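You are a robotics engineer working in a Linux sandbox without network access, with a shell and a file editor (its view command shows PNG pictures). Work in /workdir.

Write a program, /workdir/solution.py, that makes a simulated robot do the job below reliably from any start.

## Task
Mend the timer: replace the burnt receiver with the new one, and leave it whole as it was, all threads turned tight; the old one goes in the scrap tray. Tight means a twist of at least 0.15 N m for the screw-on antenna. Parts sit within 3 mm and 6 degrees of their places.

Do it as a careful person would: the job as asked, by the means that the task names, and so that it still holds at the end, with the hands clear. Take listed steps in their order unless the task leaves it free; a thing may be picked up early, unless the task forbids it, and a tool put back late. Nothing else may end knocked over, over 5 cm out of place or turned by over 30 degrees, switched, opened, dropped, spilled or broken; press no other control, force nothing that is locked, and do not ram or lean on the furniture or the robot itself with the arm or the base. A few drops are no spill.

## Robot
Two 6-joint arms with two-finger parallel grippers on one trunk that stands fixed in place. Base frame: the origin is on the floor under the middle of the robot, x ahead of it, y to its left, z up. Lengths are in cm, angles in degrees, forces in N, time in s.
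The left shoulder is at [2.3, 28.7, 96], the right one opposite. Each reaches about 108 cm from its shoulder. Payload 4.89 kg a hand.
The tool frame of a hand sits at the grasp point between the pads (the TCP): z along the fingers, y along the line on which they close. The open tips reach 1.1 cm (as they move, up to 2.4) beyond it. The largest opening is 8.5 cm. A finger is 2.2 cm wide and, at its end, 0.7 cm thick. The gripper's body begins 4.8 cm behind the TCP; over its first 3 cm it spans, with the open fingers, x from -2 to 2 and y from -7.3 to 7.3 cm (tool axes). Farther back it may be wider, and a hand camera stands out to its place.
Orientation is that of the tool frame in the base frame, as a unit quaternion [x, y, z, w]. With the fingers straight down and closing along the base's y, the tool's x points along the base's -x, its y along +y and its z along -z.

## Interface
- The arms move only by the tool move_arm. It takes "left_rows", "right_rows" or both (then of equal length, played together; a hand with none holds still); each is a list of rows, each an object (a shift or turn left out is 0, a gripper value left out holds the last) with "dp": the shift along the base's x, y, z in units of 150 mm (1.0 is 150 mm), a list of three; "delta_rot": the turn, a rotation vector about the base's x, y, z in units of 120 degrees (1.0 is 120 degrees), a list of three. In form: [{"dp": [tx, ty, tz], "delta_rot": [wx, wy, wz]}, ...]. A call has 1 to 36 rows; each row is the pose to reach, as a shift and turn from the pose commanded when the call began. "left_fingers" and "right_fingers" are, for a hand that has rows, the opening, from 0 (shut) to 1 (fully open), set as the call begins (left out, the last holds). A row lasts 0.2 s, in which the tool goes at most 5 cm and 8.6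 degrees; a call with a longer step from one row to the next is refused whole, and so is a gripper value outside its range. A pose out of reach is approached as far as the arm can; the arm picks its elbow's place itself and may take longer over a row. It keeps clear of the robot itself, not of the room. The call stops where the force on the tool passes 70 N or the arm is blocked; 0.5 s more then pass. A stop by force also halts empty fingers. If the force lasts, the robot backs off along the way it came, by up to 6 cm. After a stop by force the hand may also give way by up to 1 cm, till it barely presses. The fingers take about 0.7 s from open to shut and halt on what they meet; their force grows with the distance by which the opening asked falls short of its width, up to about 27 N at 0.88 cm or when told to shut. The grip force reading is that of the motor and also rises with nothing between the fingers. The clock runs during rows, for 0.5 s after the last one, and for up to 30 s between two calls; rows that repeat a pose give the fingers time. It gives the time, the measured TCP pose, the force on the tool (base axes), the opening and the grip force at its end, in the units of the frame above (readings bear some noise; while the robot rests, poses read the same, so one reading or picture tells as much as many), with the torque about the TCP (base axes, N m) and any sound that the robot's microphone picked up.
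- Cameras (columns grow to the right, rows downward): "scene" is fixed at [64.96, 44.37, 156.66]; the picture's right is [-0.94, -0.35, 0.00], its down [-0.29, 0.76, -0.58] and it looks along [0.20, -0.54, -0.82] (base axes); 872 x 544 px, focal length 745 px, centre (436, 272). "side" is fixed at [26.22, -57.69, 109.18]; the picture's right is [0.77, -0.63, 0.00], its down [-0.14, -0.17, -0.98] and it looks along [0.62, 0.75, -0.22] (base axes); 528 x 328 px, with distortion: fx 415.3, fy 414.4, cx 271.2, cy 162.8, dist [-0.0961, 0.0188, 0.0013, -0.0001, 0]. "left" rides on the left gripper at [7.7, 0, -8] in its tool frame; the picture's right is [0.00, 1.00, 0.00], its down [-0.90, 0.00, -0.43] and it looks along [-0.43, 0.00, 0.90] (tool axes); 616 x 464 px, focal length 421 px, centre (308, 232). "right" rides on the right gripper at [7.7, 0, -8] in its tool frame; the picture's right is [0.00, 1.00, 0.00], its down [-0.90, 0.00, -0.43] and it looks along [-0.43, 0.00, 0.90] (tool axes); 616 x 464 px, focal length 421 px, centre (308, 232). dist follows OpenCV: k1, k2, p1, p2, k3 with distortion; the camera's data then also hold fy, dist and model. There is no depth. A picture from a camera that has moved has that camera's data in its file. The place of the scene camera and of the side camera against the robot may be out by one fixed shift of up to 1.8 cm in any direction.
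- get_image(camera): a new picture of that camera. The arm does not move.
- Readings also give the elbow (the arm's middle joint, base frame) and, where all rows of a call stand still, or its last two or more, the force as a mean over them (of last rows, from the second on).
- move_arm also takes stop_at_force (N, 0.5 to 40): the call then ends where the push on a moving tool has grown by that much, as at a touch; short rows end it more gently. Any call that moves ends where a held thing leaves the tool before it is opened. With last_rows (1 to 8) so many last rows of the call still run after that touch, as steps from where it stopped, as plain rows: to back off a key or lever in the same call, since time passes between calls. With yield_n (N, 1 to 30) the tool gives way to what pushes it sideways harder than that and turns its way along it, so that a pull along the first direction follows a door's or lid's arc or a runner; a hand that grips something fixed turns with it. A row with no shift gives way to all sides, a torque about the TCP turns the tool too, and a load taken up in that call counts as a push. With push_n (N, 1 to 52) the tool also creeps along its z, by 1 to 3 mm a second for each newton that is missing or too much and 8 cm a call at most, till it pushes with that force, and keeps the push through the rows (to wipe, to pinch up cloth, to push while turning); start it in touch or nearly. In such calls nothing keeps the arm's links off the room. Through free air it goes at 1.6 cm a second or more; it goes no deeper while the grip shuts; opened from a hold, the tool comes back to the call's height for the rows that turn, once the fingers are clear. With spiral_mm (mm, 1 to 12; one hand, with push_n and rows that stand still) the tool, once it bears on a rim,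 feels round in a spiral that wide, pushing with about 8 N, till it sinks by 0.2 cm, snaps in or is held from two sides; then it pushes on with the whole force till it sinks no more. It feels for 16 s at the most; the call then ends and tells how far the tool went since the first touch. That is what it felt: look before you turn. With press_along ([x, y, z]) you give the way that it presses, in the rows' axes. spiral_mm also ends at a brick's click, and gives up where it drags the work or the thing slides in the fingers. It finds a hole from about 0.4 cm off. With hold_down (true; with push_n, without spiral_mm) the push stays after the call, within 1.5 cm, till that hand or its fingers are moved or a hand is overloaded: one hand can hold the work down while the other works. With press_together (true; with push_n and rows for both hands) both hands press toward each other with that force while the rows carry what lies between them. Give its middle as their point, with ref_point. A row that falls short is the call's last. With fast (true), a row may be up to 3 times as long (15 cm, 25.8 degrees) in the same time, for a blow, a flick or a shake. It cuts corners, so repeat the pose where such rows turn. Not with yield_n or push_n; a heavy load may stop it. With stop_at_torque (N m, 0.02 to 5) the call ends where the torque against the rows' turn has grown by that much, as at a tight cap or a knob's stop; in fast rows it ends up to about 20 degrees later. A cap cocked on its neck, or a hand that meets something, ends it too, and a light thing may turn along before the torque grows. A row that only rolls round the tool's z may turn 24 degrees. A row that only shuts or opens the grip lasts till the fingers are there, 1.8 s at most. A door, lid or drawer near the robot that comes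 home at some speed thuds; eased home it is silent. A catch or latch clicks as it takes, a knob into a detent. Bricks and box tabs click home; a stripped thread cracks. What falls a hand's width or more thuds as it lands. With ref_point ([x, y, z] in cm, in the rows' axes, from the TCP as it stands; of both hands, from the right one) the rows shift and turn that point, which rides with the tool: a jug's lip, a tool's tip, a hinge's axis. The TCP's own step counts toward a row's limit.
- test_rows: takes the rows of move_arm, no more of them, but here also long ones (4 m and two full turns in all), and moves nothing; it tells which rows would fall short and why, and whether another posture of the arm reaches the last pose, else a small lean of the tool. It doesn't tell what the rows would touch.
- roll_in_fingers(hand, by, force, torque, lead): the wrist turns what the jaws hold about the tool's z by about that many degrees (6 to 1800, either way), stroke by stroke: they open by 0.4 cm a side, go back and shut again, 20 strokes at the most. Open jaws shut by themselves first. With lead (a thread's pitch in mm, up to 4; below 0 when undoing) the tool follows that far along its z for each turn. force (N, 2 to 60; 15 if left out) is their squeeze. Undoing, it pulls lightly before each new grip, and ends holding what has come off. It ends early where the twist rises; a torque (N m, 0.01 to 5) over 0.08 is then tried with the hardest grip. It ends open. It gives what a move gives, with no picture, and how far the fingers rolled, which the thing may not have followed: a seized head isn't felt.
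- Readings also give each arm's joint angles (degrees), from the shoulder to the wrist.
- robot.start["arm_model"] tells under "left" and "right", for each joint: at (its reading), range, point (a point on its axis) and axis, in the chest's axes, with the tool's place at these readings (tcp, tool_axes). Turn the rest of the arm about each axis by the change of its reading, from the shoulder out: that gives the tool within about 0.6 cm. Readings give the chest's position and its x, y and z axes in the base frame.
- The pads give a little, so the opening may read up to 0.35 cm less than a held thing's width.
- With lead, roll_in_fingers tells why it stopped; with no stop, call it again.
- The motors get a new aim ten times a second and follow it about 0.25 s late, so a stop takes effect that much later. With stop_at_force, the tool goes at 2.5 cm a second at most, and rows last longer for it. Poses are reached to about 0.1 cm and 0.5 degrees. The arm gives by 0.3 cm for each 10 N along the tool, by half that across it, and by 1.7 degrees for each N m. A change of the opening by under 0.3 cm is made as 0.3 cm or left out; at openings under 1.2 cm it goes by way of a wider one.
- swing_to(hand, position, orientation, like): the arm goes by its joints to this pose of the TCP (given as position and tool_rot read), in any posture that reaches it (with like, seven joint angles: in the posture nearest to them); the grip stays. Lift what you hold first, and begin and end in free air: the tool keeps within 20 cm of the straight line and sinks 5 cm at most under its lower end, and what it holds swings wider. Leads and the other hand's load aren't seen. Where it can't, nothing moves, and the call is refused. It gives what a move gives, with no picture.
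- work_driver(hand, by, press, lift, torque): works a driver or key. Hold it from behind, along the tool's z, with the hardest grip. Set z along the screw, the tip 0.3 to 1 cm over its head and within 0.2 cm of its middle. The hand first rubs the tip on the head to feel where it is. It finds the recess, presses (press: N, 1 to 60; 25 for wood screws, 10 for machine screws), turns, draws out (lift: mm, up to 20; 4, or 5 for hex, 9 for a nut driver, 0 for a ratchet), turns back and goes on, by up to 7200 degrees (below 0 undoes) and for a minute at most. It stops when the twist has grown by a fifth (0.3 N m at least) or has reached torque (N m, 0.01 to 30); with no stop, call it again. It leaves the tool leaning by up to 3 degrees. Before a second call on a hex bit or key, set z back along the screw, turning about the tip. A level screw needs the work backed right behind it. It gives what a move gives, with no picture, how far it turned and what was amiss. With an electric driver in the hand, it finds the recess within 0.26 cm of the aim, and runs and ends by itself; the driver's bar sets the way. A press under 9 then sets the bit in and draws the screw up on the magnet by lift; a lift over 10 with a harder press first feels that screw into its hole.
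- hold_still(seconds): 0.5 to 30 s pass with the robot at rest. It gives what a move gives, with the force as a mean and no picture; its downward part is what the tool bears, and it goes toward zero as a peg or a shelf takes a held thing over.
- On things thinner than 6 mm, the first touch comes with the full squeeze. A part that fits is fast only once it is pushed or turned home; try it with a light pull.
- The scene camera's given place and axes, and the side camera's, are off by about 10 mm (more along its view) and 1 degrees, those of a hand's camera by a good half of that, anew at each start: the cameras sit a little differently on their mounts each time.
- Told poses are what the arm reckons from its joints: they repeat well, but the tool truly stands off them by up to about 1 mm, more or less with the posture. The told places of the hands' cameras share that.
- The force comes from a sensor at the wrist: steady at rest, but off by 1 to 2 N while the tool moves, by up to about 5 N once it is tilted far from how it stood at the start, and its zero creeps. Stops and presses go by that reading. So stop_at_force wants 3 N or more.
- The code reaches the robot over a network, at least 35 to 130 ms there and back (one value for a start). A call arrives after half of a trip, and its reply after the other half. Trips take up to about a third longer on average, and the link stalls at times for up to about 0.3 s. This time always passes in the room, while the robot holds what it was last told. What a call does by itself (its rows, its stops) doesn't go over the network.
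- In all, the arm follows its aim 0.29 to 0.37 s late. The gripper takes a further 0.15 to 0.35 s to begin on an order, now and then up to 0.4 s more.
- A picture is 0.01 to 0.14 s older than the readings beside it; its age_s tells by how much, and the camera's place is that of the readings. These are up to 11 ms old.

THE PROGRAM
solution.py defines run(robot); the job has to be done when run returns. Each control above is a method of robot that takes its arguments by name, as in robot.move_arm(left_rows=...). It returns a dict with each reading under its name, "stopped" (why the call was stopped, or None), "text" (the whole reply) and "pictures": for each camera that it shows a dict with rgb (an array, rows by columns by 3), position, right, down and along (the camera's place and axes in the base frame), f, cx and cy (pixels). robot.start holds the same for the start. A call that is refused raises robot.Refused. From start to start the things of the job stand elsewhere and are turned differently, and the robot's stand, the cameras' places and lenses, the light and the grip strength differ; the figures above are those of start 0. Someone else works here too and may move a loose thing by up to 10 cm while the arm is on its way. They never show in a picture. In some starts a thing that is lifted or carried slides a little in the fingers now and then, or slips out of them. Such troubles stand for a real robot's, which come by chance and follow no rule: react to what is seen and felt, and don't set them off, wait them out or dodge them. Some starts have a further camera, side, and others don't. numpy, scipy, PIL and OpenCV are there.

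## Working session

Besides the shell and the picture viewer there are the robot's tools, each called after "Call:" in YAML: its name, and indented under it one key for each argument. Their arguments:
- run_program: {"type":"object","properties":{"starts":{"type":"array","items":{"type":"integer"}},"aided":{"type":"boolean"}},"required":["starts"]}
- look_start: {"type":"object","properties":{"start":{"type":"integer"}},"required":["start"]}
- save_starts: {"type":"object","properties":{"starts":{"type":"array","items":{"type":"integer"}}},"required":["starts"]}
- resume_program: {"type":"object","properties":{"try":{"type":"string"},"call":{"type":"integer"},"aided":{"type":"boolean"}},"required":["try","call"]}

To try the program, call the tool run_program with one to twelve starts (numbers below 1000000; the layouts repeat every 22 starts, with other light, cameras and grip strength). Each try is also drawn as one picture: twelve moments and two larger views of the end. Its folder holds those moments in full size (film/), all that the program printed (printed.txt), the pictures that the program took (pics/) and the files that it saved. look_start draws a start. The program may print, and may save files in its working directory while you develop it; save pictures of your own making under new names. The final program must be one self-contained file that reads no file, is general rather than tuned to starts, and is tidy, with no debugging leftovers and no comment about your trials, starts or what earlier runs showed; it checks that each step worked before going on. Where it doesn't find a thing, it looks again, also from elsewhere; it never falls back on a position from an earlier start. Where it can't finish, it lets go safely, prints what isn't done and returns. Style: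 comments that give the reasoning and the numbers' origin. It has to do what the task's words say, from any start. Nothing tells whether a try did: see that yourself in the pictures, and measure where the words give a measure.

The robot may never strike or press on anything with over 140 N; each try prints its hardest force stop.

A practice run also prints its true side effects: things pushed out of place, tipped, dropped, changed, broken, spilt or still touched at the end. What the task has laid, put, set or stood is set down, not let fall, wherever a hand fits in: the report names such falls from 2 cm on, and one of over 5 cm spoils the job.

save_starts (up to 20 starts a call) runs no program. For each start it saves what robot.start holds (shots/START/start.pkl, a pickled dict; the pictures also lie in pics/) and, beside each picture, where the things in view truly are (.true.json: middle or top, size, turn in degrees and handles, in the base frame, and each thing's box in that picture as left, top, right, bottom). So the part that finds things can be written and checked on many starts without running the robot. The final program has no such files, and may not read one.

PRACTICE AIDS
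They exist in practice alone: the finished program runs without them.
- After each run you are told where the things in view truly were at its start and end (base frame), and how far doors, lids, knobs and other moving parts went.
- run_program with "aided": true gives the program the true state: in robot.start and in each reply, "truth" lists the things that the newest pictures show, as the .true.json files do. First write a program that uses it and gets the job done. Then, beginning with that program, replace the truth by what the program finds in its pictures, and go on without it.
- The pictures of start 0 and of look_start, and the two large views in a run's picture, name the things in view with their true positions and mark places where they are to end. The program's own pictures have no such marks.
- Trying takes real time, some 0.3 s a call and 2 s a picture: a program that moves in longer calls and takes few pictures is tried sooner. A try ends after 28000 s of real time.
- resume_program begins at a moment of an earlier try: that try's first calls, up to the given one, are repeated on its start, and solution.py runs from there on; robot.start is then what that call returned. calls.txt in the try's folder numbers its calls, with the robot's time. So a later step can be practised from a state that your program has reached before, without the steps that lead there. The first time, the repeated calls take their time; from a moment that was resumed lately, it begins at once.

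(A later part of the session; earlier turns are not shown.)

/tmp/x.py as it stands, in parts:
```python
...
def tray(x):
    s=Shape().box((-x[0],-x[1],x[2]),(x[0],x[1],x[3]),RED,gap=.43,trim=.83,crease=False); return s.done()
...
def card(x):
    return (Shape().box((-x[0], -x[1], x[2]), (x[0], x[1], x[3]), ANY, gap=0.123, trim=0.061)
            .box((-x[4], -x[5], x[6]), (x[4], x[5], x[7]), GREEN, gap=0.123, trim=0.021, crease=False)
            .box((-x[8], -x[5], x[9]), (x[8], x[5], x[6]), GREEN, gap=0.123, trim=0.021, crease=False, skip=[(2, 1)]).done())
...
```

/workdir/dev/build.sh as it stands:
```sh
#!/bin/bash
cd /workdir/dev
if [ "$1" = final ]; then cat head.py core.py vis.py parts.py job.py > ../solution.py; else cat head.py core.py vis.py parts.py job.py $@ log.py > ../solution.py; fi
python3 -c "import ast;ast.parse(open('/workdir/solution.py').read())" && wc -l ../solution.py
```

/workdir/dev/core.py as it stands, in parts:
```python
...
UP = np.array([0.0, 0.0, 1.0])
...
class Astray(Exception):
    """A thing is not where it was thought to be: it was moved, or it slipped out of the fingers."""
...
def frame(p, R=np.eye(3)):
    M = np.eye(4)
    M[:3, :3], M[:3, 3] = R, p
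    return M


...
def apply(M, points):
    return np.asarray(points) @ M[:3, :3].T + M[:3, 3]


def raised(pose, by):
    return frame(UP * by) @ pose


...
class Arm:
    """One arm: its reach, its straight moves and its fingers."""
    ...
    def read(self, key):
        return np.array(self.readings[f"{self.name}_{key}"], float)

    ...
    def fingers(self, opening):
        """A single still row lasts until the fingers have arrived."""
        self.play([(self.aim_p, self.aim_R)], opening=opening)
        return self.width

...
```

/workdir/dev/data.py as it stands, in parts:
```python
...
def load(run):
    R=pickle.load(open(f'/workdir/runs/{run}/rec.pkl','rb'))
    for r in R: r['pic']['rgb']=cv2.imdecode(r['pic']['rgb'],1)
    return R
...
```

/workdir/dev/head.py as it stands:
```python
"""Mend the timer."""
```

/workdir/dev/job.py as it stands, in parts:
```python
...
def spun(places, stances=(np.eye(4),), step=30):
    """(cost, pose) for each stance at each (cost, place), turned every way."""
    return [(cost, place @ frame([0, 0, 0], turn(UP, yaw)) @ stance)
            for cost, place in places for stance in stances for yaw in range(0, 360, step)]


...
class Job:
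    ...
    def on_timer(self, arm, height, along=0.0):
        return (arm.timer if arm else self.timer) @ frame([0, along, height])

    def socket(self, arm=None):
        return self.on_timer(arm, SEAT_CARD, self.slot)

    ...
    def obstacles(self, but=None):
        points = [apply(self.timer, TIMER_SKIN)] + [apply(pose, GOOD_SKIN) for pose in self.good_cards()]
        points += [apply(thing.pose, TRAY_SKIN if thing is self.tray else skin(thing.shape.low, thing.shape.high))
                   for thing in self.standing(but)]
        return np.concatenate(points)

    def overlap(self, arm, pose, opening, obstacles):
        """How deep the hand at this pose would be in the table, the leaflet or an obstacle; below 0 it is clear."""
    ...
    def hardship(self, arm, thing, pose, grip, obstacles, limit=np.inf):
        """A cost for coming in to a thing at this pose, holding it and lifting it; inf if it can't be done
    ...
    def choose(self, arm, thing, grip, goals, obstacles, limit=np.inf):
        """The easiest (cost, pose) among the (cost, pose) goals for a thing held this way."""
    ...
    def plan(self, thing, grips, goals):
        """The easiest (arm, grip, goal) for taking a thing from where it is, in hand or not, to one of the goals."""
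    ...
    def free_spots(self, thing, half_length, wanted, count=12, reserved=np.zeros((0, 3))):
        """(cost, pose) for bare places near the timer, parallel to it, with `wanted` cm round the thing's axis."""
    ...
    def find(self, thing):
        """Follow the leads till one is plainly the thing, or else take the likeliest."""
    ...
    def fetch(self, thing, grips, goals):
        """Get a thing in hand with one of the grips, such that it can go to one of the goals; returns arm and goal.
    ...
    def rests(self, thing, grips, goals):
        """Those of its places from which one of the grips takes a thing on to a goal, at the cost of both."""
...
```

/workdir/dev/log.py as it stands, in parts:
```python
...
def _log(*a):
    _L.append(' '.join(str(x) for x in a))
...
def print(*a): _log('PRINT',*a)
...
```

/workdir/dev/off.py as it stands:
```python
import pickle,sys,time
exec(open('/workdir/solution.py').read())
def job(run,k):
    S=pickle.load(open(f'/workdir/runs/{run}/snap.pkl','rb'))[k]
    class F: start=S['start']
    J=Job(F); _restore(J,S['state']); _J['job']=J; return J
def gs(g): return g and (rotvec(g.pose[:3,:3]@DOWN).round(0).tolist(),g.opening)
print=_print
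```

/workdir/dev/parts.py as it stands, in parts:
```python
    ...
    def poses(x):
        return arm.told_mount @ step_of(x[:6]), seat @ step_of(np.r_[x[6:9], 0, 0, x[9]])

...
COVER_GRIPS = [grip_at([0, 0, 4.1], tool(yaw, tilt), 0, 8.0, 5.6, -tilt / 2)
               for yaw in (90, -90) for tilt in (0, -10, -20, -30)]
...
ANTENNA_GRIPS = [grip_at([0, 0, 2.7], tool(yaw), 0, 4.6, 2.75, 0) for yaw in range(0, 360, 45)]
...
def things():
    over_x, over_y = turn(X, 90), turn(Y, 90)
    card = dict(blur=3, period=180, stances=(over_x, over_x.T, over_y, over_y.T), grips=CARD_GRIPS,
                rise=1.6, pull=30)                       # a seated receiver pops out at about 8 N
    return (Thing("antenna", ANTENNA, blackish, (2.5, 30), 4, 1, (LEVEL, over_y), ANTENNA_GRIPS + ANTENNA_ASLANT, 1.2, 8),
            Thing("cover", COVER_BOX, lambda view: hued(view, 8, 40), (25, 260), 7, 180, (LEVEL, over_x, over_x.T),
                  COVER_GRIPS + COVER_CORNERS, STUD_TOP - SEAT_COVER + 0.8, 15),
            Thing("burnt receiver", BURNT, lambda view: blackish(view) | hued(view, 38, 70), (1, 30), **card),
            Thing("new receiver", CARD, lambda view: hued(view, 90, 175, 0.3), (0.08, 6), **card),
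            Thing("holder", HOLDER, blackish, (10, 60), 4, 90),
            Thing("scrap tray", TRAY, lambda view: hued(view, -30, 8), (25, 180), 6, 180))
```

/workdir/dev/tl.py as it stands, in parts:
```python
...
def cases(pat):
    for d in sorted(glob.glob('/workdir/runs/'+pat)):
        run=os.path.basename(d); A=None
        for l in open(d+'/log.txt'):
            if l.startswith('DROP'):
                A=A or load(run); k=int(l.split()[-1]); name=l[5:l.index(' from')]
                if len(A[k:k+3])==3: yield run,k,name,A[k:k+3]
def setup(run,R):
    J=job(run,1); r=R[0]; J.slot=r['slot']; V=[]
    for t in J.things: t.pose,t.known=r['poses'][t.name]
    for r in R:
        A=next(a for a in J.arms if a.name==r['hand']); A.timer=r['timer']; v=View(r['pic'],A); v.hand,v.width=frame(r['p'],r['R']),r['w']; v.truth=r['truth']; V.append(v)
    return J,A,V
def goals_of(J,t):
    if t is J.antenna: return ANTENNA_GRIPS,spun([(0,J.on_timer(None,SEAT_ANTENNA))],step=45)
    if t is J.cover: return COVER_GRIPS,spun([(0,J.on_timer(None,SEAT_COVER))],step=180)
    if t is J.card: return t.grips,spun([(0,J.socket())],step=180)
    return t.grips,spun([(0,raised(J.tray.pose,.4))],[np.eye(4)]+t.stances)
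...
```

```bash
cd /workdir/dev; cat > /tmp/v.py <<'E'
__name__='m'; exec(open('/workdir/dev/tl.py').read())
for run,k,name,R in cases('017_start[12][125]'):
    if name!='antenna' or run=='017_start25': continue
    J,A,V=setup(run,R); th=J.antenna
    guess=apply(th.pose,UP*2.05)
    it=iter(V); J.look=lambda *a:next(it); na=J.nearest_arm; J.nearest_arm=lambda p:A; J.leads=lambda t:[np.r_[guess[:2],J.table+1.5]]
    J.find(th); print(run,th.pose.round(2)[:3].tolist())
    ob=J.obstacles(th)
    ok=[(round(c,1),a.name[0],gs(g)) for g in th.grips for a in J.able if np.isfinite(c:=J.hardship(a,th,th.pose,g,ob))]
    print(len(ok),sorted(ok)[:6])
    grips,goals=goals_of(J,th); r=J.rests(th,grips,goals); print([(round(c),apply(np.linalg.inv(J.timer),p[:3,3]).round(0).tolist()) for c,p in r if np.isfinite(c)][::8])
    for g in th.grips:
        for a in J.able:
            if np.isfinite(J.hardship(a,th,th.pose,g,ob)):
                P=[p for c,p in r if np.isfinite(c)][0]@g.pose
                print(a.name[0],gs(g),round(P[2,2],2),round(J.choose(a,th,g,r,ob)[0],1),end='; ')
    print()
E
python3 /tmp/v.py 2>&1 | cut -c1-900
```

```text
017_start15 [[0.03, 0.05, 1.0, 77.77], [0.0, -1.0, 0.05, 22.55], [1.0, -0.0, -0.03, 75.4]]
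9 [(np.float64(1.6), 'l', ([-42.0, 101.0, -101.0], 5.2)), (np.float64(2.0), 'l', ([85.0, 35.0, 35.0], 5.2)), (np.float64(10.3), 'l', ([-110.0, -30.0, -110.0], 4.0)), (np.float64(10.5), 'l', ([110.0, -30.0, 110.0], 4.0)), (np.float64(10.7), 'l', ([-57.0, 86.0, -86.0], 5.2)), (np.float64(10.8), 'l', ([78.0, 52.0, 52.0], 5.2))]
[(6, [-10.0, -14.0, -0.0]), (6, [-7.0, -17.0, -0.0])]
l ([-24.0, 88.0, 24.0], 4.0) -0.0 inf; r ([-24.0, 88.0, 24.0], 4.0) -0.0 inf; l ([110.0, -30.0, 110.0], 4.0) -0.0 inf; l ([-110.0, -30.0, -110.0], 4.0) -0.0 inf; r ([-110.0, -30.0, -110.0], 4.0) -0.0 inf; l ([85.0, 35.0, 35.0], 5.2) 0.0 inf; l ([-42.0, 101.0, -101.0], 5.2) 0.0 inf; l ([78.0, 52.0, 52.0], 5.2) 0.0 inf; l ([-57.0, 86.0, -86.0], 5.2) 0.0 inf; 
017_start21 [[-0.0, -0.93, 0.38, 79.99], [0.0, -0.38, -0.93, 11.39], [1.0, -0.0, 0.0, 75.48]]
15 [(np.float64(0.1), 'r', ([-85.0, 35.0, -35.0], 5.2)), (np.float64(0.1), 'r', ([-78.0, 52.0, -52.0], 5.2)), (np.float64(0.7), 'l', ([-85.0, 35.0, -35.0], 5.2)), (np.float64(0.7), 'l', ([-69.0, 69.0, -69.0], 5.2)), (np.float64(0.8), 'l', ([-78.0, 52.0, -52.0], 5.2)), (np.float64(2.8), 'l', ([57.0, 86.0, 86.0], 5.2))]
[(12, [-2.0, 21.0, -0.0]), (13, [-5.0, 23.0, -0.0]), (13, [-8.0, 23.0, -0.0])]
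l ([0.0, 135.0, 0.0], 4.0) 0.71 inf; l ([-24.0, 88.0, 24.0], 4.0) -0.0 inf; r ([-24.0, 88.0, 24.0], 4.0) -0.0 inf; l ([166.0, -0.0, 69.0], 4.0) 0.71 inf; l ([-110.0, -30.0, -110.0], 4.0) -0.0 inf; r ([-110.0, -30.0, -110.0], 4.0) -0.0 inf; l ([69.0, 69.0, 69.0], 5.2) 0.0 inf; l ([-69.0, 69.0, -69.0], 5.2) 0.0 inf; r ([-69.0, 69.0, -69.0], 5.2) 0.0 inf; l ([57.0, 86.0, 86.0], 5.2) 0.0 inf; l ([-78.0, 52.0, -52.0], 5.2) 0.0 inf; r ([-78.0, 52.0, -52.0], 5.2) 0.0 inf; l ([42.0, 101.0, 101.0], 5.2) 0.0 inf; l ([-85.0, 35.0, -35.0], 5.2) 0.0 inf; r ([-85.0, 35.0, -35.0], 5.2) 0.0 inf; 
017_start22 [[-0.42, -0.02, -0.91, 79.33], [-0.01, 1.0, -0.02, -3.38], [0.91, -0.0, -0.42, 76.7]]
12 [(np.float64(0.4), 'r', ([0.0, 90.0, 0.0], 4.0)), (np.float64(0.5), 'l', ([0.0, 90.0, 0.0], 4.0)), (np.float64(3.1), 'l', ([127.0, -0.0, 127.0], 4.0)), (np.float64(3.2), 'l', ([83.0, -0.0, 160.0], 4.0)), (np.float64(3.2), 'r', ([127.0, -0.0, 127.0], 4.0)), (np.float64(3.4), 'r', ([24.0, 88.0, -24.0], 4.0))]
[(7, [3.0, 22.0, -0.0]), (10, [-11.0, 0.0, -0.0]), (10, [-11.0, -3.0, -0.0])]
l ([0.0, 90.0, 0.0], 4.0) -0.0 inf; r ([0.0, 90.0, 0.0], 4.0) -0.0 inf; l ([-24.0, 88.0, 24.0], 4.0) -0.0 inf; r ([-24.0, 88.0, 24.0], 4.0) -0.0 inf; l ([110.0, -30.0, 110.0], 4.0) -0.0 inf; l ([83.0, -0.0, 160.0], 4.0) -0.57 inf; l ([127.0, -0.0, 127.0], 4.0) -0.0 inf; r ([127.0, -0.0, 127.0], 4.0) -0.0 inf; l ([-110.0, -30.0, -110.0], 4.0) -0.0 inf; r ([-110.0, -30.0, -110.0], 4.0) -0.0 inf; l ([24.0, 88.0, -24.0], 4.0) -0.0 inf; r ([24.0, 88.0, -24.0], 4.0) -0.0 inf; 
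```

```bash
cd /workdir/dev; sed -i 's/(LEVEL, over_y), ANTENNA_GRIPS/(LEVEL, over_y.T), ANTENNA_GRIPS/' parts.py; ./build.sh; python3 tl.py '017_start15' antenna & python3 tl.py '017_start2[12]' antenna; wait
cat > h_drop.py <<'E'

def _HOOK():
    rng=np.random.default_rng(int(abs(_tm.time()*1000))%100000)
    left=dict(_DROPS); S=dict(n=None)
    ROWS={'antenna_off':(5,12),'cover_off':(13,22),'burnt_out':(3,11),'new_in':(6,19),'cover_on':(12,22),'antenna_on':(6,18)}
    op=Arm.play
    def play(A,poses,opening=None,**o):
        t=A.held; step=_SNAP[-1]['step'] if _SNAP else ''
        if not t: S['n']=None
        if t and left.get(step,0)>0 and 'push_n' not in o:
            if S['n'] is None: S['n']=int(rng.integers(*ROWS[step])) if rng.random()<left[step] else 10**6
            if S['n']>10**5: left[step]=0
            if S['n']<len(poses):
                k=S['n']; S['n']=None; left[step]-=1
                if k: op(A,poses[:k],**o)
                A.held=None; t.pose=A.pose@A.hold; t.known=False
                op(A,(poses[k:k+4]+poses[-1:]*2)[:4],opening=A.width+.7); A.fingers(0)
                _log('INJECT',t.name,'from',apply(np.linalg.inv(_J['job'].timer),t.middle).round(1))
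                raise Astray(f'INJ {t.name}')
            S['n']-=len(poses)
        return op(A,poses,opening,**o)
    Arm.play=play
E
echo "_DROPS=dict(antenna_off=.5,cover_off=.5,burnt_out=.6,new_in=1,cover_on=.4,antenna_on=.6)" > /tmp/drops.py; ./build.sh /tmp/drops.py h_drop.py
```

```text
1700 ../solution.py
017_start15 12 antenna err [ 0.02  0.05 -0.06] tilt 92/90  share 0.76 11s l w4.1 c35 ->z[-1.  1.  0.] | r w2.75 c22 ->z[0. 0. 1.] | l w2.75 c0 ->z[0. 0. 1.] 4s
017_start21 12 antenna err [ 0.05 -0.    0.09] tilt 90/90  share 0.83 13s l w2.75 c22 ->z[1. 1. 0.] | l w2.75 c22 ->z[0. 0. 1.] | l w2.75 c0 ->z[0. 0. 1.] 4s
017_start22 12 antenna err [-0.04 -0.02 -0.05] tilt 115/115  share 0.87 7s l w2.75 c22 ->z[-1. -0.  0.] | l w2.75 c22 ->z[0. 0. 1.] | l w2.75 c0 ->z[0. 0. 1.] 5s
1723 ../solution.py
```

Call:
run_program:
  starts: [13,16,17,18,19,20,21,36]
  aided: true

```text
start 13: the program ran to its end; ended at 767 s after 365 calls; force stops 0; side effects: none; picture: runs/018_start13/film.png
truly, at the start (base frame, cm): timer cover middle [87.5, -5.0, 78.0], turned -90.0 degrees; receiver middle [81.7, 11.6, 76.7], turned -74.0 degrees; screw-on antenna middle [87.5, -5.0, 82.6], turned -90.0 degrees; scrap tray top [87.0, -24.0, 74.4], turned -90.0 degrees
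truly, at the end (base frame, cm): timer cover middle [87.5, -5.0, 78.0], turned 90.0 degrees; receiver middle [87.5, 0.8, 78.1], turned -90.0 degrees; receiver middle [87.5, -7.6, 78.1], turned -90.0 degrees; screw-on antenna middle [87.5, -5.0, 82.6], turned 18.0 degrees; burnt receiver middle [87.0, -23.0, 74.8], turned -87.0 degrees; scrap tray top [87.0, -24.0, 74.4], turned -90.0 degrees; scrap tray middle [87.0, -24.0, 75.2], turned -90.0 degrees
['antenna_off Astray INJ antenna share 0.94', 'cover_off Astray INJ cover share 1.00', 'new_in Astray INJ new receiver share 1.00', 'cover_on Astray INJ cover share 1.00', 'antenna_on Astray INJ antenna share 0.85'] ['The timer is mended.']

start 16: the program ran to its end; ended at 516 s after 224 calls; force stops 0; side effects: none; picture: runs/018_start16/film.png
truly, at the start (base frame, cm): timer cover middle [77.5, 10.0, 78.0], turned -90.0 degrees; receiver middle [70.0, 21.1, 76.7], turned -89.0 degrees; screw-on antenna middle [77.5, 10.0, 82.6], turned -90.0 degrees; scrap tray top [77.0, -9.0, 74.4], turned -90.0 degrees; scrap tray middle [77.0, -9.0, 75.2], turned -90.0 degrees; card holder middle [70.0, 21.1, 74.7], turned -89.0 degrees
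truly, at the end (base frame, cm): timer cover middle [65.5, 6.1, 76.6], turned -90.0 degrees; receiver middle [70.0, 21.1, 76.7], turned -89.0 degrees; receiver middle [77.5, 4.2, 78.1], turned -90.0 degrees; screw-on antenna middle [77.5, 29.0, 76.0], turned 12.0 degrees; burnt receiver middle [78.8, -1.3, 74.6], turned -33.0 degrees; scrap tray top [77.0, -9.2, 74.4], turned -91.0 degrees; card holder middle [70.0, 21.1, 74.7], turned -89.0 degrees; knurled nut middle [67.0, 52.7, 74.6], turned -90.0 degrees; knurled nut middle [67.0, 58.3, 74.6], turned -90.0 degrees; scrap tray middle [77.0, -9.2, 75.2], turned -91.0 degrees; contact board middle [75.5, 55.5, 74.8], turned -96.0 degrees
['burnt_out Astray INJ burnt receiver share 0.84', 'burnt_out Astray the burnt receiver slipped out share 0.85', 'burnt_out Astray the fingers did not get round the burnt receiver share 0.82', 'burnt_out Astray the fingers did not get round the burnt receiver share 0.82', 'burnt_out Astray the fingers did not get round the burnt receiver share 0.82', 'burnt_out Astray the fingers did not get round the burnt receiver share 0.82'] ['Stopped, since the fingers did not get round the burnt']

start 17: the program ran to its end; ended at 310 s after 145 calls; force stops 0; side effects: none; picture: runs/018_start17/film.png
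truly, at the start (base frame, cm): timer cover middle [82.5, 5.0, 78.0], turned -90.0 degrees; receiver middle [92.5, 25.6, 76.7], turned -99.0 degrees; screw-on antenna middle [82.5, 5.0, 82.6], turned -90.0 degrees; scrap tray top [82.0, -14.0, 74.4], turned -90.0 degrees; scrap tray middle [82.0, -14.0, 75.2], turned -90.0 degrees
truly, at the end (base frame, cm): timer cover middle [71.6, 4.9, 76.6], turned -90.0 degrees; receiver middle [82.5, 10.8, 78.1], turned -90.0 degrees; receiver middle [82.5, 7.6, 78.1], turned -90.0 degrees; receiver middle [92.5, 25.6, 76.7], turned -99.0 degrees; receiver middle [82.5, -0.8, 78.1], turned -90.0 degrees; screw-on antenna middle [75.4, 18.9, 76.0], turned 16.0 degrees; burnt receiver middle [81.8, 2.4, 78.6], turned -91.0 degrees; scrap tray top [82.0, -14.0, 74.4], turned -90.0 degrees; knurled nut middle [72.0, 47.7, 74.6], turned -90.0 degrees; knurled nut middle [72.0, 53.3, 74.6], turned -90.0 degrees; scrap tray middle [82.0, -14.0, 75.2], turned -90.0 degrees
['cover_off Astray INJ cover share 1.00', 'burnt_out Astray INJ burnt receiver share 0.89', 'burnt_out Failed no hand can bring the burnt receiver to its place share 0.82'] ['Stopped, since no hand can bring the burnt receiver to']

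start 18: the program ran to its end; ended at 259 s after 127 calls; force stops 0; side effects: timer burnt on the floor; timer burnt was dropped, not set down; picture: runs/018_start18/film.png
truly, at the start (base frame, cm): timer cover middle [87.5, 0.0, 78.0], turned -90.0 degrees; receiver middle [81.1, 20.1, 76.7], turned -56.0 degrees; screw-on antenna middle [87.5, 0.0, 82.6], turned -90.0 degrees; scrap tray top [77.7, 2.1, 74.4], turned -67.0 degrees; card holder middle [81.1, 20.1, 74.7], turned -56.0 degrees; knurled nut middle [77.0, 42.7, 74.6], turned -90.0 degrees
truly, at the end (base frame, cm): timer cover middle [77.6, -17.0, 76.6], turned -90.0 degrees; receiver middle [87.5, 5.8, 78.1], turned -90.0 degrees; receiver middle [87.5, 2.6, 78.1], turned -90.0 degrees; receiver middle [81.1, 20.1, 76.7], turned -56.0 degrees; receiver middle [87.5, -5.8, 78.1], turned -90.0 degrees; screw-on antenna middle [87.6, -17.0, 76.0], turned -18.0 degrees; burnt receiver middle [77.4, -42.2, 0.4], turned 27.0 degrees; scrap tray top [77.7, 2.1, 74.4], turned -67.0 degrees; knurled nut middle [77.0, 42.7, 74.6], turned -90.0 degrees; knurled nut middle [77.0, 48.3, 74.6], turned -90.0 degrees; card holder middle [81.1, 20.1, 74.7], turned -56.0 degrees; contact board middle [85.5, 45.5, 74.8], turned -96.0 degrees
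['burnt_out Astray INJ burnt receiver share 0.87', 'burnt_out Failed no hand can bring the burnt receiver to its place share 0.90'] ['Stopped, since no hand can bring the burnt receiver to']

start 19: the program ran to its end; ended at 370 s after 180 calls; force stops 0; side effects: none; picture: runs/018_start19/film.png
truly, at the start (base frame, cm): timer cover middle [82.5, 10.0, 78.0], turned -90.0 degrees; receiver middle [83.9, 30.6, 76.7], turned -82.0 degrees; screw-on antenna middle [82.5, 10.0, 82.6], turned -90.0 degrees; scrap tray top [82.0, -9.0, 74.4], turned -90.0 degrees; card holder middle [83.9, 30.6, 74.7], turned -82.0 degrees; knurled nut middle [72.0, 52.7, 74.6], turned -90.0 degrees; knurled nut middle [72.0, 58.3, 74.6], turned -90.0 degrees; contact board middle [80.5, 55.5, 74.8], turned -96.0 degrees
truly, at the end (base frame, cm): timer cover middle [71.5, 10.0, 76.6], turned -90.0 degrees; receiver middle [82.5, 15.8, 78.1], turned -90.0 degrees; receiver middle [82.5, 12.6, 78.1], turned -90.0 degrees; receiver middle [89.4, 11.6, 74.4], turned 15.0 degrees; receiver middle [82.5, 4.2, 78.1], turned -90.0 degrees; screw-on antenna middle [75.5, 23.9, 76.0], turned 43.0 degrees; burnt receiver middle [81.7, -9.7, 74.8], turned -122.0 degrees; scrap tray top [82.0, -9.0, 74.4], turned -90.0 degrees; knurled nut middle [72.0, 52.7, 74.6], turned -90.0 degrees; knurled nut middle [72.0, 58.3, 74.6], turned -90.0 degrees; card holder middle [83.9, 30.6, 74.7], turned -82.0 degrees; contact board middle [80.5, 55.5, 74.8], turned -96.0 degrees
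['antenna_off Astray INJ antenna share 0.82', 'cover_off Astray INJ cover share 1.00', 'new_in Astray INJ new receiver share 1.00', 'new_in Failed no hand can bring the new receiver to its place share 0.80'] ['Stopped, since no hand can bring the new receiver to i']

start 20: the program ran to its end; ended at 583 s after 300 calls; force stops 0; side effects: none; picture: runs/018_start20/film.png
truly, at the start (base frame, cm): timer cover middle [77.5, 15.0, 78.0], turned -90.0 degrees; receiver middle [82.0, 35.9, 76.7], turned -92.0 degrees; screw-on antenna middle [77.5, 15.0, 82.6], turned -90.0 degrees; scrap tray top [77.0, -4.0, 74.4], turned -90.0 degrees; knurled nut middle [67.0, 57.7, 74.6], turned -90.0 degrees; knurled nut middle [67.0, 63.3, 74.6], turned -90.0 degrees; card holder middle [82.0, 35.9, 74.7], turned -92.0 degrees; contact board middle [75.5, 60.5, 74.8], turned -96.0 degrees; scrap tray middle [77.0, -4.0, 75.2], turned -90.0 degrees; cell spacer middle [86.0, 60.5, 74.6], turned -86.0 degrees
truly, at the end (base frame, cm): timer cover middle [77.6, 14.9, 78.0], turned -90.0 degrees; receiver middle [77.5, 12.4, 78.1], turned -89.0 degrees; screw-on antenna middle [77.5, 15.0, 82.6], turned 71.0 degrees; burnt receiver middle [77.4, -3.2, 74.8], turned -118.0 degrees; scrap tray top [77.0, -4.0, 74.4], turned -90.0 degrees; knurled nut middle [67.0, 57.7, 74.6], turned -90.0 degrees; card holder middle [82.0, 35.9, 74.7], turned -92.0 degrees; knurled nut middle [67.0, 63.3, 74.6], turned -90.0 degrees
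['antenna_off Astray INJ antenna share 0.97', 'new_in Astray INJ new receiver share 0.96', 'antenna_on Astray INJ antenna share 0.84'] ['The timer is mended.']

start 21: the program ran to its end; ended at 400 s after 183 calls; force stops 0; side effects: none; picture: runs/018_start21/film.png
truly, at the start (base frame, cm): timer cover middle [87.5, 5.0, 78.0], turned -90.0 degrees; receiver middle [77.6, 16.1, 76.7], turned -85.0 degrees; screw-on antenna middle [87.5, 5.0, 82.6], turned -90.0 degrees; scrap tray top [87.0, -14.0, 74.4], turned -90.0 degrees; knurled nut middle [77.0, 47.7, 74.6], turned -90.0 degrees; card holder middle [77.6, 16.1, 74.7], turned -85.0 degrees; knurled nut middle [77.0, 53.3, 74.6], turned -90.0 degrees; contact board middle [85.5, 50.5, 74.8], turned -96.0 degrees; cell spacer middle [96.0, 50.5, 74.6], turned -86.0 degrees; lap timer leaflet middle [103.5, 11.8, 87.3], turned -91.0 degrees
truly, at the end (base frame, cm): timer cover middle [76.5, 0.0, 76.6], turned -90.0 degrees; receiver middle [87.5, 10.8, 78.1], turned -90.0 degrees; receiver middle [87.5, 7.6, 78.1], turned -90.0 degrees; receiver middle [82.9, 5.2, 75.0], turned -174.0 degrees; receiver middle [87.5, -0.8, 78.1], turned -90.0 degrees; screw-on antenna middle [87.6, 22.0, 76.0], turned 17.0 degrees; burnt receiver middle [86.3, -15.3, 74.8], turned -153.0 degrees; scrap tray top [87.0, -14.0, 74.4], turned -90.0 degrees; card holder middle [77.6, 16.1, 74.7], turned -85.0 degrees
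['cover_off Astray INJ cover share 1.00', 'new_in Astray INJ new receiver share 0.96', 'new_in Failed no hand can bring the new receiver to its place share 0.60'] ['Stopped, since no hand can bring the new receiver to i']

start 36: the program ran to its end; ended at 372 s after 165 calls; force stops 0; side effects: timer burnt on the floor; timer burnt was dropped, not set down; picture: runs/018_start36/film.png
truly, at the start (base frame, cm): timer cover middle [69.0, -47.7, 78.0], turned -135.0 degrees; receiver middle [73.4, -32.3, 76.7], turned -129.0 degrees; screw-on antenna middle [69.0, -47.7, 82.6], turned -135.0 degrees; scrap tray top [59.6, -42.3, 74.4], turned 92.0 degrees; scrap tray middle [59.6, -42.3, 75.2], turned 92.0 degrees
truly, at the end (base frame, cm): timer cover middle [50.6, -57.5, 76.6], turned -136.0 degrees; receiver middle [73.1, -43.6, 78.1], turned -135.0 degrees; receiver middle [70.8, -45.9, 78.1], turned -135.0 degrees; receiver middle [73.4, -32.3, 76.7], turned -129.0 degrees; receiver middle [64.9, -51.8, 78.1], turned -135.0 degrees; screw-on antenna middle [84.5, -32.2, 76.0], turned -73.0 degrees; scrap tray top [59.6, -42.3, 74.4], turned 92.0 degrees; scrap tray middle [59.6, -42.3, 75.2], turned 92.0 degrees; card holder middle [73.4, -32.3, 74.7], turned -129.0 degrees; lap timer leaflet middle [78.2, -61.7, 87.3], turned -129.0 degrees
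['cover_off Astray INJ cover share 1.00', 'burnt_out Astray INJ burnt receiver share 0.96', 'track Astray the burnt receiver is not where it was share 0.45', 'burnt_out Failed no hand can bring the burnt receiver to its place share 1.00'] ['Stopped, since no hand can bring the burnt receiver to']
```

```bash
cd /workdir/dev
for s in 18 36 17 19 21; do echo == $s; awk '/INJECT (burnt|new)/{f=1} f' ../runs/018_start$s/log.txt | grep -v 'pic \|^    [lr] \|PRINT\|STEP' | cut -c1-200 | head -12; done; grep -B4 'INJECT burnt' ../runs/018_start18/log.txt ../runs/018_start36/log.txt | cut -c26-200
```

```text
== 18
INJECT burnt receiver from [-0.  -2.6  5.3]
  !! burnt_out Astray INJ burnt receiver share 0.87
   inspect scrap tray spot [77.69  2.1  75.5 ] -> share 0.81 at [77.82  2.11 75.33] z [0. 0. 1.] share 0.81 0.2s
   find scrap tray at [77.82  2.11 75.2 ] yaw 23.4 tilt 0.0 ERR [0.12 0.01 0.  ] dyaw 0.4 truetilt 0 share 0.81 0.3s
   inspect burnt receiver spot [86.94 -3.21 75.5 ] -> share 0.90 at [85.23  1.47 75.19] z [ 0.28 -0.03 -0.96] share 0.90 27.8s
   find burnt receiver at [85.23  1.47 75.19] yaw 89.8 tilt 163.6 share 0.90 27.9s
   rests 96 of 96 share 0.00 9.4s
   rests 96 of 96 share 0.00 3.8s
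   rests 96 of 96 share 0.00 3.7s
   rests 96 of 96 share 0.00 3.8s
  !! burnt_out Failed no hand can bring the burnt receiver to its place share 0.90
== 36
INJECT burnt receiver from [-8.3 -2.7 10.6]
  !! burnt_out Astray INJ burnt receiver share 0.96
   inspect scrap tray spot [ 59.59 -42.21  75.51] -> share 0.97 at [ 59.65 -42.31  75.34] z [0. 0. 1.] share 0.97 0.2s
   find scrap tray at [ 59.65 -42.31  75.21] yaw 2.2 tilt 0.0 ERR [ 0.05 -0.01  0.01] dyaw 0.2 truetilt 0 share 0.97 0.3s
   inspect burnt receiver spot [ 64.52 -47.62  75.51] -> share 0.65 at [ 68.17 -44.97  75.8 ] z [-0.23 -0.66 -0.72] share 0.65 27.9s
   find burnt receiver at [ 68.17 -44.97  75.8 ] yaw 27.5 tilt 136.0 share 0.65 28.0s
  !! track Astray the burnt receiver is not where it was share 0.45
   inspect scrap tray spot [ 59.59 -42.21  75.51] -> share 1.00 at [ 59.7  -42.27  75.34] z [0. 0. 1.] share 1.00 0.2s
   find scrap tray at [ 59.7  -42.27  75.21] yaw 2.1 tilt 0.0 ERR [0.1  0.03 0.01] dyaw 0.1 truetilt 0 share 1.00 0.3s
   inspect burnt receiver spot [ 64.08 -47.99  75.51] -> share 0.86 at [ 63.87 -49.98  74.81] z [ 0.3  -0.29 -0.91] share 0.86 28.5s
   find burnt receiver at [ 63.87 -49.98  74.81] yaw 45.3 tilt 155.2 share 0.86 28.6s
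   rests 96 of 96 share 0.00 6.6s
== 17
INJECT burnt receiver from [-0.1 -2.6  7.2]
  !! burnt_out Astray INJ burnt receiver share 0.89
   inspect scrap tray spot [ 81.95 -14.06  75.54] -> share 0.82 at [ 82.01 -14.01  75.37] z [0. 0. 1.] share 0.82 0.2s
   find scrap tray at [ 82.01 -14.01  75.24] yaw 0.2 tilt 0.0 ERR [ 0.01 -0.01  0.04] dyaw 0.2 truetilt 0 share 0.82 0.3s
   inspect burnt receiver spot [82.02  3.13 75.54] -> share 0.70 at [80.08  0.67 75.7 ] z [ 0.26  0.4  -0.88] share 0.70 27.6s
   find burnt receiver at [80.08  0.67 75.7 ] yaw -83.4 tilt 151.8 ERR [-1.72 -1.73 -2.9 ] dyaw 7.6 truetilt 25 share 0.70 27.7s
   rests 96 of 96 share 0.00 5.6s
   rests 96 of 96 share 0.00 3.5s
   rests 96 of 96 share 0.00 3.8s
   rests 96 of 96 share 0.00 4.2s
  !! burnt_out Failed no hand can bring the burnt receiver to its place share 0.82
== 19
INJECT new receiver from [ 0.4  4.4 10.6]
  !! new_in Astray INJ new receiver share 1.00
   inspect new receiver spot [88.36 11.97 75.53] -> share 0.80 at [89.35 11.6  74.56] z [ 0.74 -0.67  0.  ] share 0.80 27.9s
   find new receiver at [89.35 11.6  74.56] yaw 47.8 tilt 89.7 ERR [-0.05 -0.    0.16] dyaw 32.8 truetilt 90 share 0.80 28.0s
   rests 60 of 96 share 0.00 1.9s
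   rests 96 of 96 share 0.00 3.7s
   rests 96 of 96 share 0.00 4.7s
   rests 96 of 96 share 0.00 5.0s
  !! new_in Failed no hand can bring the new receiver to its place share 0.80
== 21
INJECT new receiver from [-4.3  3.3 10.5]
  !! new_in Astray INJ new receiver share 0.96
   inspect new receiver spot [83.29  8.26 75.47] -> share 0.60 at [82.9   5.2  75.11] z [-0.51 -0.84 -0.18] share 0.60 29.0s
   inspect new receiver spot [83.58  5.   75.47] -> share 0.56 at [85.    4.73 75.62] z [ 0.31  0.23 -0.92] share 0.56 29.0s
   find new receiver at [82.9   5.2  75.11] yaw -33.3 tilt 100.2 ERR [-0.    0.    0.11] dyaw -39.3 truetilt 100 share 0.60 58.5s
   rests 74 of 96 share 0.00 1.5s
   rests 96 of 96 share 0.00 2.6s
   rests 96 of 96 share 0.00 3.0s
   rests 96 of 96 share 0.00 3.0s
  !! new_in Failed no hand can bring the new receiver to its place share 0.60
xt-   take right hold [0.26 0.   2.63] grip [  0. -22.   0.] 1.45 share 0.00 0.0s
xt-    r #109 t198.1 n3 {'top_at_force': 30} p[86.73 -2.64 81.88] e[-0.02  0.    0.05] F[ 0.5  0.1 -0.3] Mz0.02 w0.81  pop
xt-    r #110 t199.4 n3 {'ight_fingers': 0.18} p[86.73 -2.68 82.23] e[-0.02 -0.04  0.  ] F[0.5 0.2 0. ] Mz0.0 w1.48  
xt-    r #111 t200.7 n1 {'ight_fingers': 0.0} p[86.73 -2.68 82.23] e[-0.02 -0.04  0.  ] F[0.5 0.2 0.1] Mz0.0 w0.81  
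xt:INJECT burnt receiver from [-0.  -2.6  5.3]

xt-    r #135 t269.8 n4 {'top_at_force': 30} p[ 66.59 -49.06  82.25] e[-0.04 -0.   -0.01] F[0.6 0.2 0.2] Mz-0.07 w0.8  pop
xt-    r #136 t271.7 n6  p[ 60.61 -43.39  87.16] e[ 0.02  0.01 -0.01] F[0.6 0.5 0.3] Mz0.0 w0.8  
xt-    r #137 t273.2 n4 {'ight_fingers': 0.18} p[ 59.06 -41.99  87.17] e[-0.02 -0.    0.01] F[0.2 0.7 0.4] Mz-0.01 w1.47  thud
xt-    r #138 t274.5 n1 {'ight_fingers': 0.0} p[ 59.06 -41.99  87.18] e[-0.02 -0.    0.02] F[0.5 0.5 0.4] Mz0.0 w0.0  
xt:INJECT burnt receiver from [-8.3 -2.7 10.6]
```

```bash
cd /workdir/dev; awk '/INJECT (burnt|new)/{f=1} f' ../runs/018_start16/log.txt | grep -v 'pic \|PRINT' | cut -c1-220 | head -48
```

```text
INJECT burnt receiver from [-0.2 -9.7 10.6]
  !! burnt_out Astray INJ burnt receiver share 0.84
STEP burnt_out [] snap 5 call 112
STEP find ['scrap tray'] snap 5 call 112
    l #113 t213.3 n14  p[ 51.94  33.54 105.33] e[-0.08 -0.06 -0.02] F[-0.8  0.2  0.3] Mz0.0 w0.0  
    r #114 t216.1 n10 {'ight_fingers': 1.0} p[77.52 -8.58 97.64] e[-0.    0.02 -0.07] F[-0.1 -0.8 -0.8] Mz-0.04 w8.52  
    r #116 t218.2 n6 {'ight_fingers': 1.0} p[76.64 -8.79 92.26] e[-0.05 -0.02  0.04] F[ 0.1 -0.1  0. ] Mz-0.01 w8.52  
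   inspect scrap tray spot [76.96 -9.01 75.58] -> share 0.82 at [77.01 -9.04 75.41] z [0. 0. 1.] share 0.82 0.2s
   find scrap tray at [77.01 -9.04 75.28] yaw 179.8 tilt 0.0 ERR [ 0.01 -0.04  0.08] dyaw -0.2 truetilt 0 share 0.82 0.3s
STEP find ['burnt receiver'] snap 5 call 117
    r #118 t221.3 n10  p[ 51.88 -33.62 101.4 ] e[-0.12 -0.02  0.01] F[0.5 0.1 0. ] Mz0.0 w8.52  
    l #119 t224.5 n12 {'left_fingers': 1.0} p[77.38  0.07 96.29] e[-0.05 -0.02 -0.05] F[-1.7 -0.8  0.6] Mz-0.02 w8.47  
    l #121 t227.6 n11  p[ 51.97  33.66 105.4 ] e[-0.05  0.06  0.05] F[-0.8 -0.8  0. ] Mz0.01 w8.47  
    r #122 t230.8 n12 {'ight_fingers': 1.0} p[75.81 -1.33 87.84] e[-0.12  0.05 -0.02] F[ 0.2  0.  -0.1] Mz0.0 w8.52  
    r #124 t233.5 n9 {'ight_fingers': 1.0} p[80.17 -0.47 87.65] e[-0.07  0.04 -0.  ] F[-0.1 -0.8 -0.6] Mz-0.04 w8.52  
    r #126 t236.2 n9 {'ight_fingers': 1.0} p[76.35  1.47 87.89] e[-0.06 -0.05  0.03] F[ 0.8  0.5 -0.7] Mz-0.02 w8.52  
   inspect burnt receiver spot [77.38 -0.13 75.58] -> share 0.71 at [77.57 -0.32 74.9 ] z [-0.34 -0.91 -0.23] share 0.71 27.8s
   find burnt receiver at [77.57 -0.32 74.9 ] yaw -20.4 tilt 103.5 ERR [-0.03 -0.02  0.1 ] dyaw -0.4 truetilt 104 share 0.71 27.9s
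    r #128 t269.6 n21 {'ight_fingers': 0.47} p[76.76 -2.08 85.39] e[-0.03 -0.01  0.01] F[0.5 0.  0.4] Mz0.0 w4.04  
   track burnt receiver at [77.58 -0.36 74.94] yaw -20.9 tilt 103.5 ERR [-0.02 -0.06  0.14] dyaw -0.9 truetilt 104 share 0.77 0.0s
    r #130 t271.1 n3  p[76.75 -2.07 82.11] e[-0.03  0.03  0.05] F[ 0.  -0.5  0.5] Mz-0.01 w4.04  
   track burnt receiver at [77.55 -0.34 74.99] yaw -20.4 tilt 103.5 ERR [-0.05 -0.04  0.19] dyaw -0.4 truetilt 104 share 0.82 0.0s
    r #132 t274.4 n8 {'top_at_force': 5} p[77.29 -1.   76.9 ] e[-0.02 -0.01 -0.01] F[0.3 0.  0.7] Mz0.0 w4.04  
   track burnt receiver at [77.56 -0.37 75.  ] yaw -20.5 tilt 103.5 ERR [-0.04 -0.07  0.2 ] dyaw -0.5 truetilt 104 share 0.85 0.1s
    r #134 t276.0 n1 {'ight_fingers': 0.0} p[77.3  -1.   76.92] e[-0.01 -0.01  0.01] F[ 0.3 -0.1  0.7] Mz0.0 w3.0  
   take right hold [-0.21  0.    2.03] grip [-69.  69.  69.] 4.0 share 0.00 0.0s
    r #135 t277.5 n4 {'top_at_force': 30} p[77.3  -0.99 78.49] e[-0.01  0.   -0.02] F[ 0.1  0.  -0.4] Mz-0.02 w3.0  
    r #136 t279.2 n10  p[77.14 -3.46 85.41] e[0.32 5.68 0.21] F[0.  0.5 0.3] Mz-0.02 w0.0 stopped in row 5 (right hand): the held thing left the tool; the commanded pose is now the measured one 
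  !! burnt_out Astray the burnt receiver slipped out share 0.85
STEP burnt_out [] snap 6 call 136
STEP find ['scrap tray'] snap 6 call 136
    r #137 t282.2 n11 {'ight_fingers': 1.0} p[77.49 -8.71 97.7 ] e[-0.05 -0.08 -0.01] F[ 0.4 -0.6 -1.1] Mz-0.05 w8.47  
    r #139 t284.4 n6 {'ight_fingers': 1.0} p[76.65 -8.79 92.23] e[-0.02  0.02  0.01] F[0.7 0.1 0.3] Mz-0.01 w8.47  
   inspect scrap tray spot [76.94 -9.05 75.58] -> share 0.82 at [77.   -9.   75.41] z [0. 0. 1.] share 0.82 0.2s
   find scrap tray at [77.   -9.   75.28] yaw 179.9 tilt 0.0 ERR [-0.    0.    0.08] dyaw -0.1 truetilt 0 share 0.82 0.3s
STEP find ['burnt receiver'] snap 6 call 140
    r #141 t286.8 n6 {'ight_fingers': 1.0} p[77.96 -2.55 97.72] e[0.01 0.04 0.01] F[ 0.6 -1.2 -1. ] Mz-0.06 w8.47  
    r #143 t289.6 n9 {'ight_fingers': 1.0} p[77.19 -3.04 87.84] e[ 0.01 -0.02 -0.02] F[0.4 0.1 0.1] Mz0.0 w8.47  
    r #145 t292.3 n9 {'ight_fingers': 1.0} p[81.28 -2.22 87.69] e[-0.02 -0.   -0.01] F[ 0.2 -1.2 -0.5] Mz-0.05 w8.47  
    r #147 t295.0 n9 {'ight_fingers': 1.0} p[77.68 -0.1  87.91] e[0.02 0.02 0.05] F[0.7 0.5 0.1] Mz-0.02 w8.47  
   inspect burnt receiver spot [78.64 -1.77 75.58] -> share 0.77 at [78.84 -1.32 74.72] z [ 0.83 -0.54 -0.15] share 0.77 27.6s
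   find burnt receiver at [78.84 -1.32 74.72] yaw 56.7 tilt 98.8 ERR [ 0.04 -0.02  0.12] dyaw -0.3 truetilt 97 share 0.77 27.6s
    r #149 t326.1 n12  p[ 51.97 -33.59 101.41] e[-0.03  0.01  0.02] F[ 0.9  0.1 -0.1] Mz-0.02 w8.47  
    l #150 t329.7 n14 {'left_fingers': 0.47} p[79.87 -2.11 85.37] e[-0.02  0.01  0.04] F[-2.2 -0.8  0. ] Mz-0.05 w4.0  
   track burnt receiver at [78.8  -1.32 74.75] yaw 56.3 tilt 98.8 ERR [ 0.   -0.02  0.15] dyaw -0.7 truetilt 97 share 0.58 0.1s
    l #152 t331.2 n3  p[79.87 -2.1  82.04] e[0.01 0.02 0.03] F[-1.4 -0.1  0.6] Mz-0.01 w4.0  
   track burnt receiver at [78.81 -1.32 74.78] yaw 56.5 tilt 98.8 ERR [ 0.01 -0.02  0.18] dyaw -0.5 truetilt 97 share 0.70 0.0s
    l #154 t333.9 n8 {'top_at_force': 5} p[79.47 -1.79 78.77] e[ 0.26 -0.15  2.  ] F[-1.3 -0.3  2.9] Mz-0.04 w4.0 stopped in row 6 (left hand): the force on the tool changed by as much as was asked; the commanded pose no
```

```bash
cd /workdir/dev; ./build.sh; cat > /tmp/v.py <<'E'
exec(open('/workdir/dev/off.py').read())
import glob,os
for run in ['016_start%d'%k for k in (1,2,4,5,6,8,9,10,11,12)]+['015_start14','015_start3']:
    S=pickle.load(open(f'/workdir/runs/{run}/snap.pkl','rb')); out=[]
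    for step in ('cover_off','burnt_out','new_in','cover_on','antenna_on'):
        k=[i for i,s in enumerate(S) if s['step']==step][0]; J=job(run,k)
        t,grips,goals={'cover_off':lambda:(J.cover,J.cover.grips,J.free_spots(J.cover,5.5,6.5)),'burnt_out':lambda:(J.burnt,J.burnt.grips,spun([(0,raised(J.tray.pose,.4))],[np.eye(4)]+J.burnt.stances)),
          'new_in':lambda:(J.card,J.card.grips,spun([(0,J.socket())],step=180)),'cover_on':lambda:(J.cover,COVER_GRIPS,[(0,J.on_timer(None,1.4))]),'antenna_on':lambda:(J.antenna,ANTENNA_GRIPS,spun([(0,J.on_timer(None,6.6))],step=45))}[step]()
        if t is J.card:
            R=pickle.load(open(f'/workdir/runs/{run}/rec.pkl','rb')); t.pose=[r['poses'][t.name][0] for r in R if r['poses'][t.name][0] is not None][0]; t.known=True
        t0=time.time(); arm,g,goal=J.plan(t,grips,goals); ob=J.obstacles(t)
        ov=lambda P:max(J.overlap(arm,P@g.pose@frame([0,0,-b]),o,ob) for b,o in((0,g.opening),(0,g.width),(4,g.opening)))
        out.append(f"{step[:7]} c{g.cost:.0f} {ov(t.pose):.2f} {ov(goal):.2f} {time.time()-t0:.0f}s")
    print(run,J.slot,' | '.join(out))
E
python3 /tmp/v.py
```

```text
1700 ../solution.py
016_start1 -2.6 cover_o c0 -1.11 -1.86 0s | burnt_o c0 -0.17 -1.12 0s | new_in c0 -1.63 -0.17 0s | cover_o c0 -1.88 -1.11 0s | antenna c0 -0.36 -0.34 0s
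016_start2 -2.6 cover_o c5 -0.86 -1.86 0s | burnt_o c0 -0.17 -1.40 0s | new_in c0 -1.65 -0.17 0s | cover_o c5 -1.78 -0.86 0s | antenna c0 -0.36 -0.34 0s
016_start4 -2.6 cover_o c5 -0.86 -1.86 0s | burnt_o c0 -0.16 -1.15 0s | new_in c0 -1.69 -0.17 0s | cover_o c5 -1.91 -0.99 0s | antenna c0 -0.36 -0.41 0s
016_start5 -2.6 cover_o c0 -1.11 -1.86 0s | burnt_o c0 -0.16 -1.15 0s | new_in c0 -1.68 -0.18 0s | cover_o c0 -1.89 -1.11 0s | antenna c0 -0.36 -0.31 0s
016_start6 -2.6 cover_o c0 -1.11 -1.86 0s | burnt_o c0 -0.16 -1.15 0s | new_in c0 -1.67 -0.17 0s | cover_o c0 -1.82 -1.11 0s | antenna c0 -0.36 -0.25 0s
016_start8 -2.6 cover_o c10 -0.86 -1.86 0s | burnt_o c0 -0.17 -1.36 0s | new_in c0 -1.65 -0.18 0s | cover_o c10 -1.90 -0.86 0s | antenna c0 -0.36 -0.32 0s
016_start9 -2.6 cover_o c0 -1.11 -1.86 0s | burnt_o c0 -0.20 -1.15 0s | new_in c0 -1.68 -0.17 0s | cover_o c0 -1.89 -1.11 0s | antenna c0 -0.36 -0.36 0s
016_start10 -2.6 cover_o c0 -1.11 -1.86 0s | burnt_o c0 -0.18 -1.36 0s | new_in c0 -1.67 -0.18 0s | cover_o c0 -1.91 -1.11 0s | antenna c0 -0.36 -0.23 0s
016_start11 -2.6 cover_o c5 -0.86 -2.01 0s | burnt_o c0 -0.19 -1.36 0s | new_in c0 -1.69 -0.17 0s | cover_o c5 -2.02 -0.86 0s | antenna c0 -0.36 -0.34 0s
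016_start12 -2.6 cover_o c0 -1.11 -1.86 0s | burnt_o c0 -0.18 -1.12 0s | new_in c0 -1.67 -0.17 0s | cover_o c0 -1.86 -1.11 0s | antenna c0 -0.36 -0.34 0s
015_start14 -2.6 cover_o c0 -1.11 -2.17 0s | burnt_o c0 -0.20 -1.15 0s | new_in c0 -1.67 -0.18 0s | cover_o c0 -2.18 -1.11 0s | antenna c0 -0.36 -0.33 0s
015_start3 -2.6 cover_o c0 -1.11 -1.86 0s | burnt_o c0 -0.17 -1.36 0s | new_in c0 -1.68 -0.17 0s | cover_o c0 -1.87 -1.11 0s | antenna c0 -0.36 -0.42 0s
```

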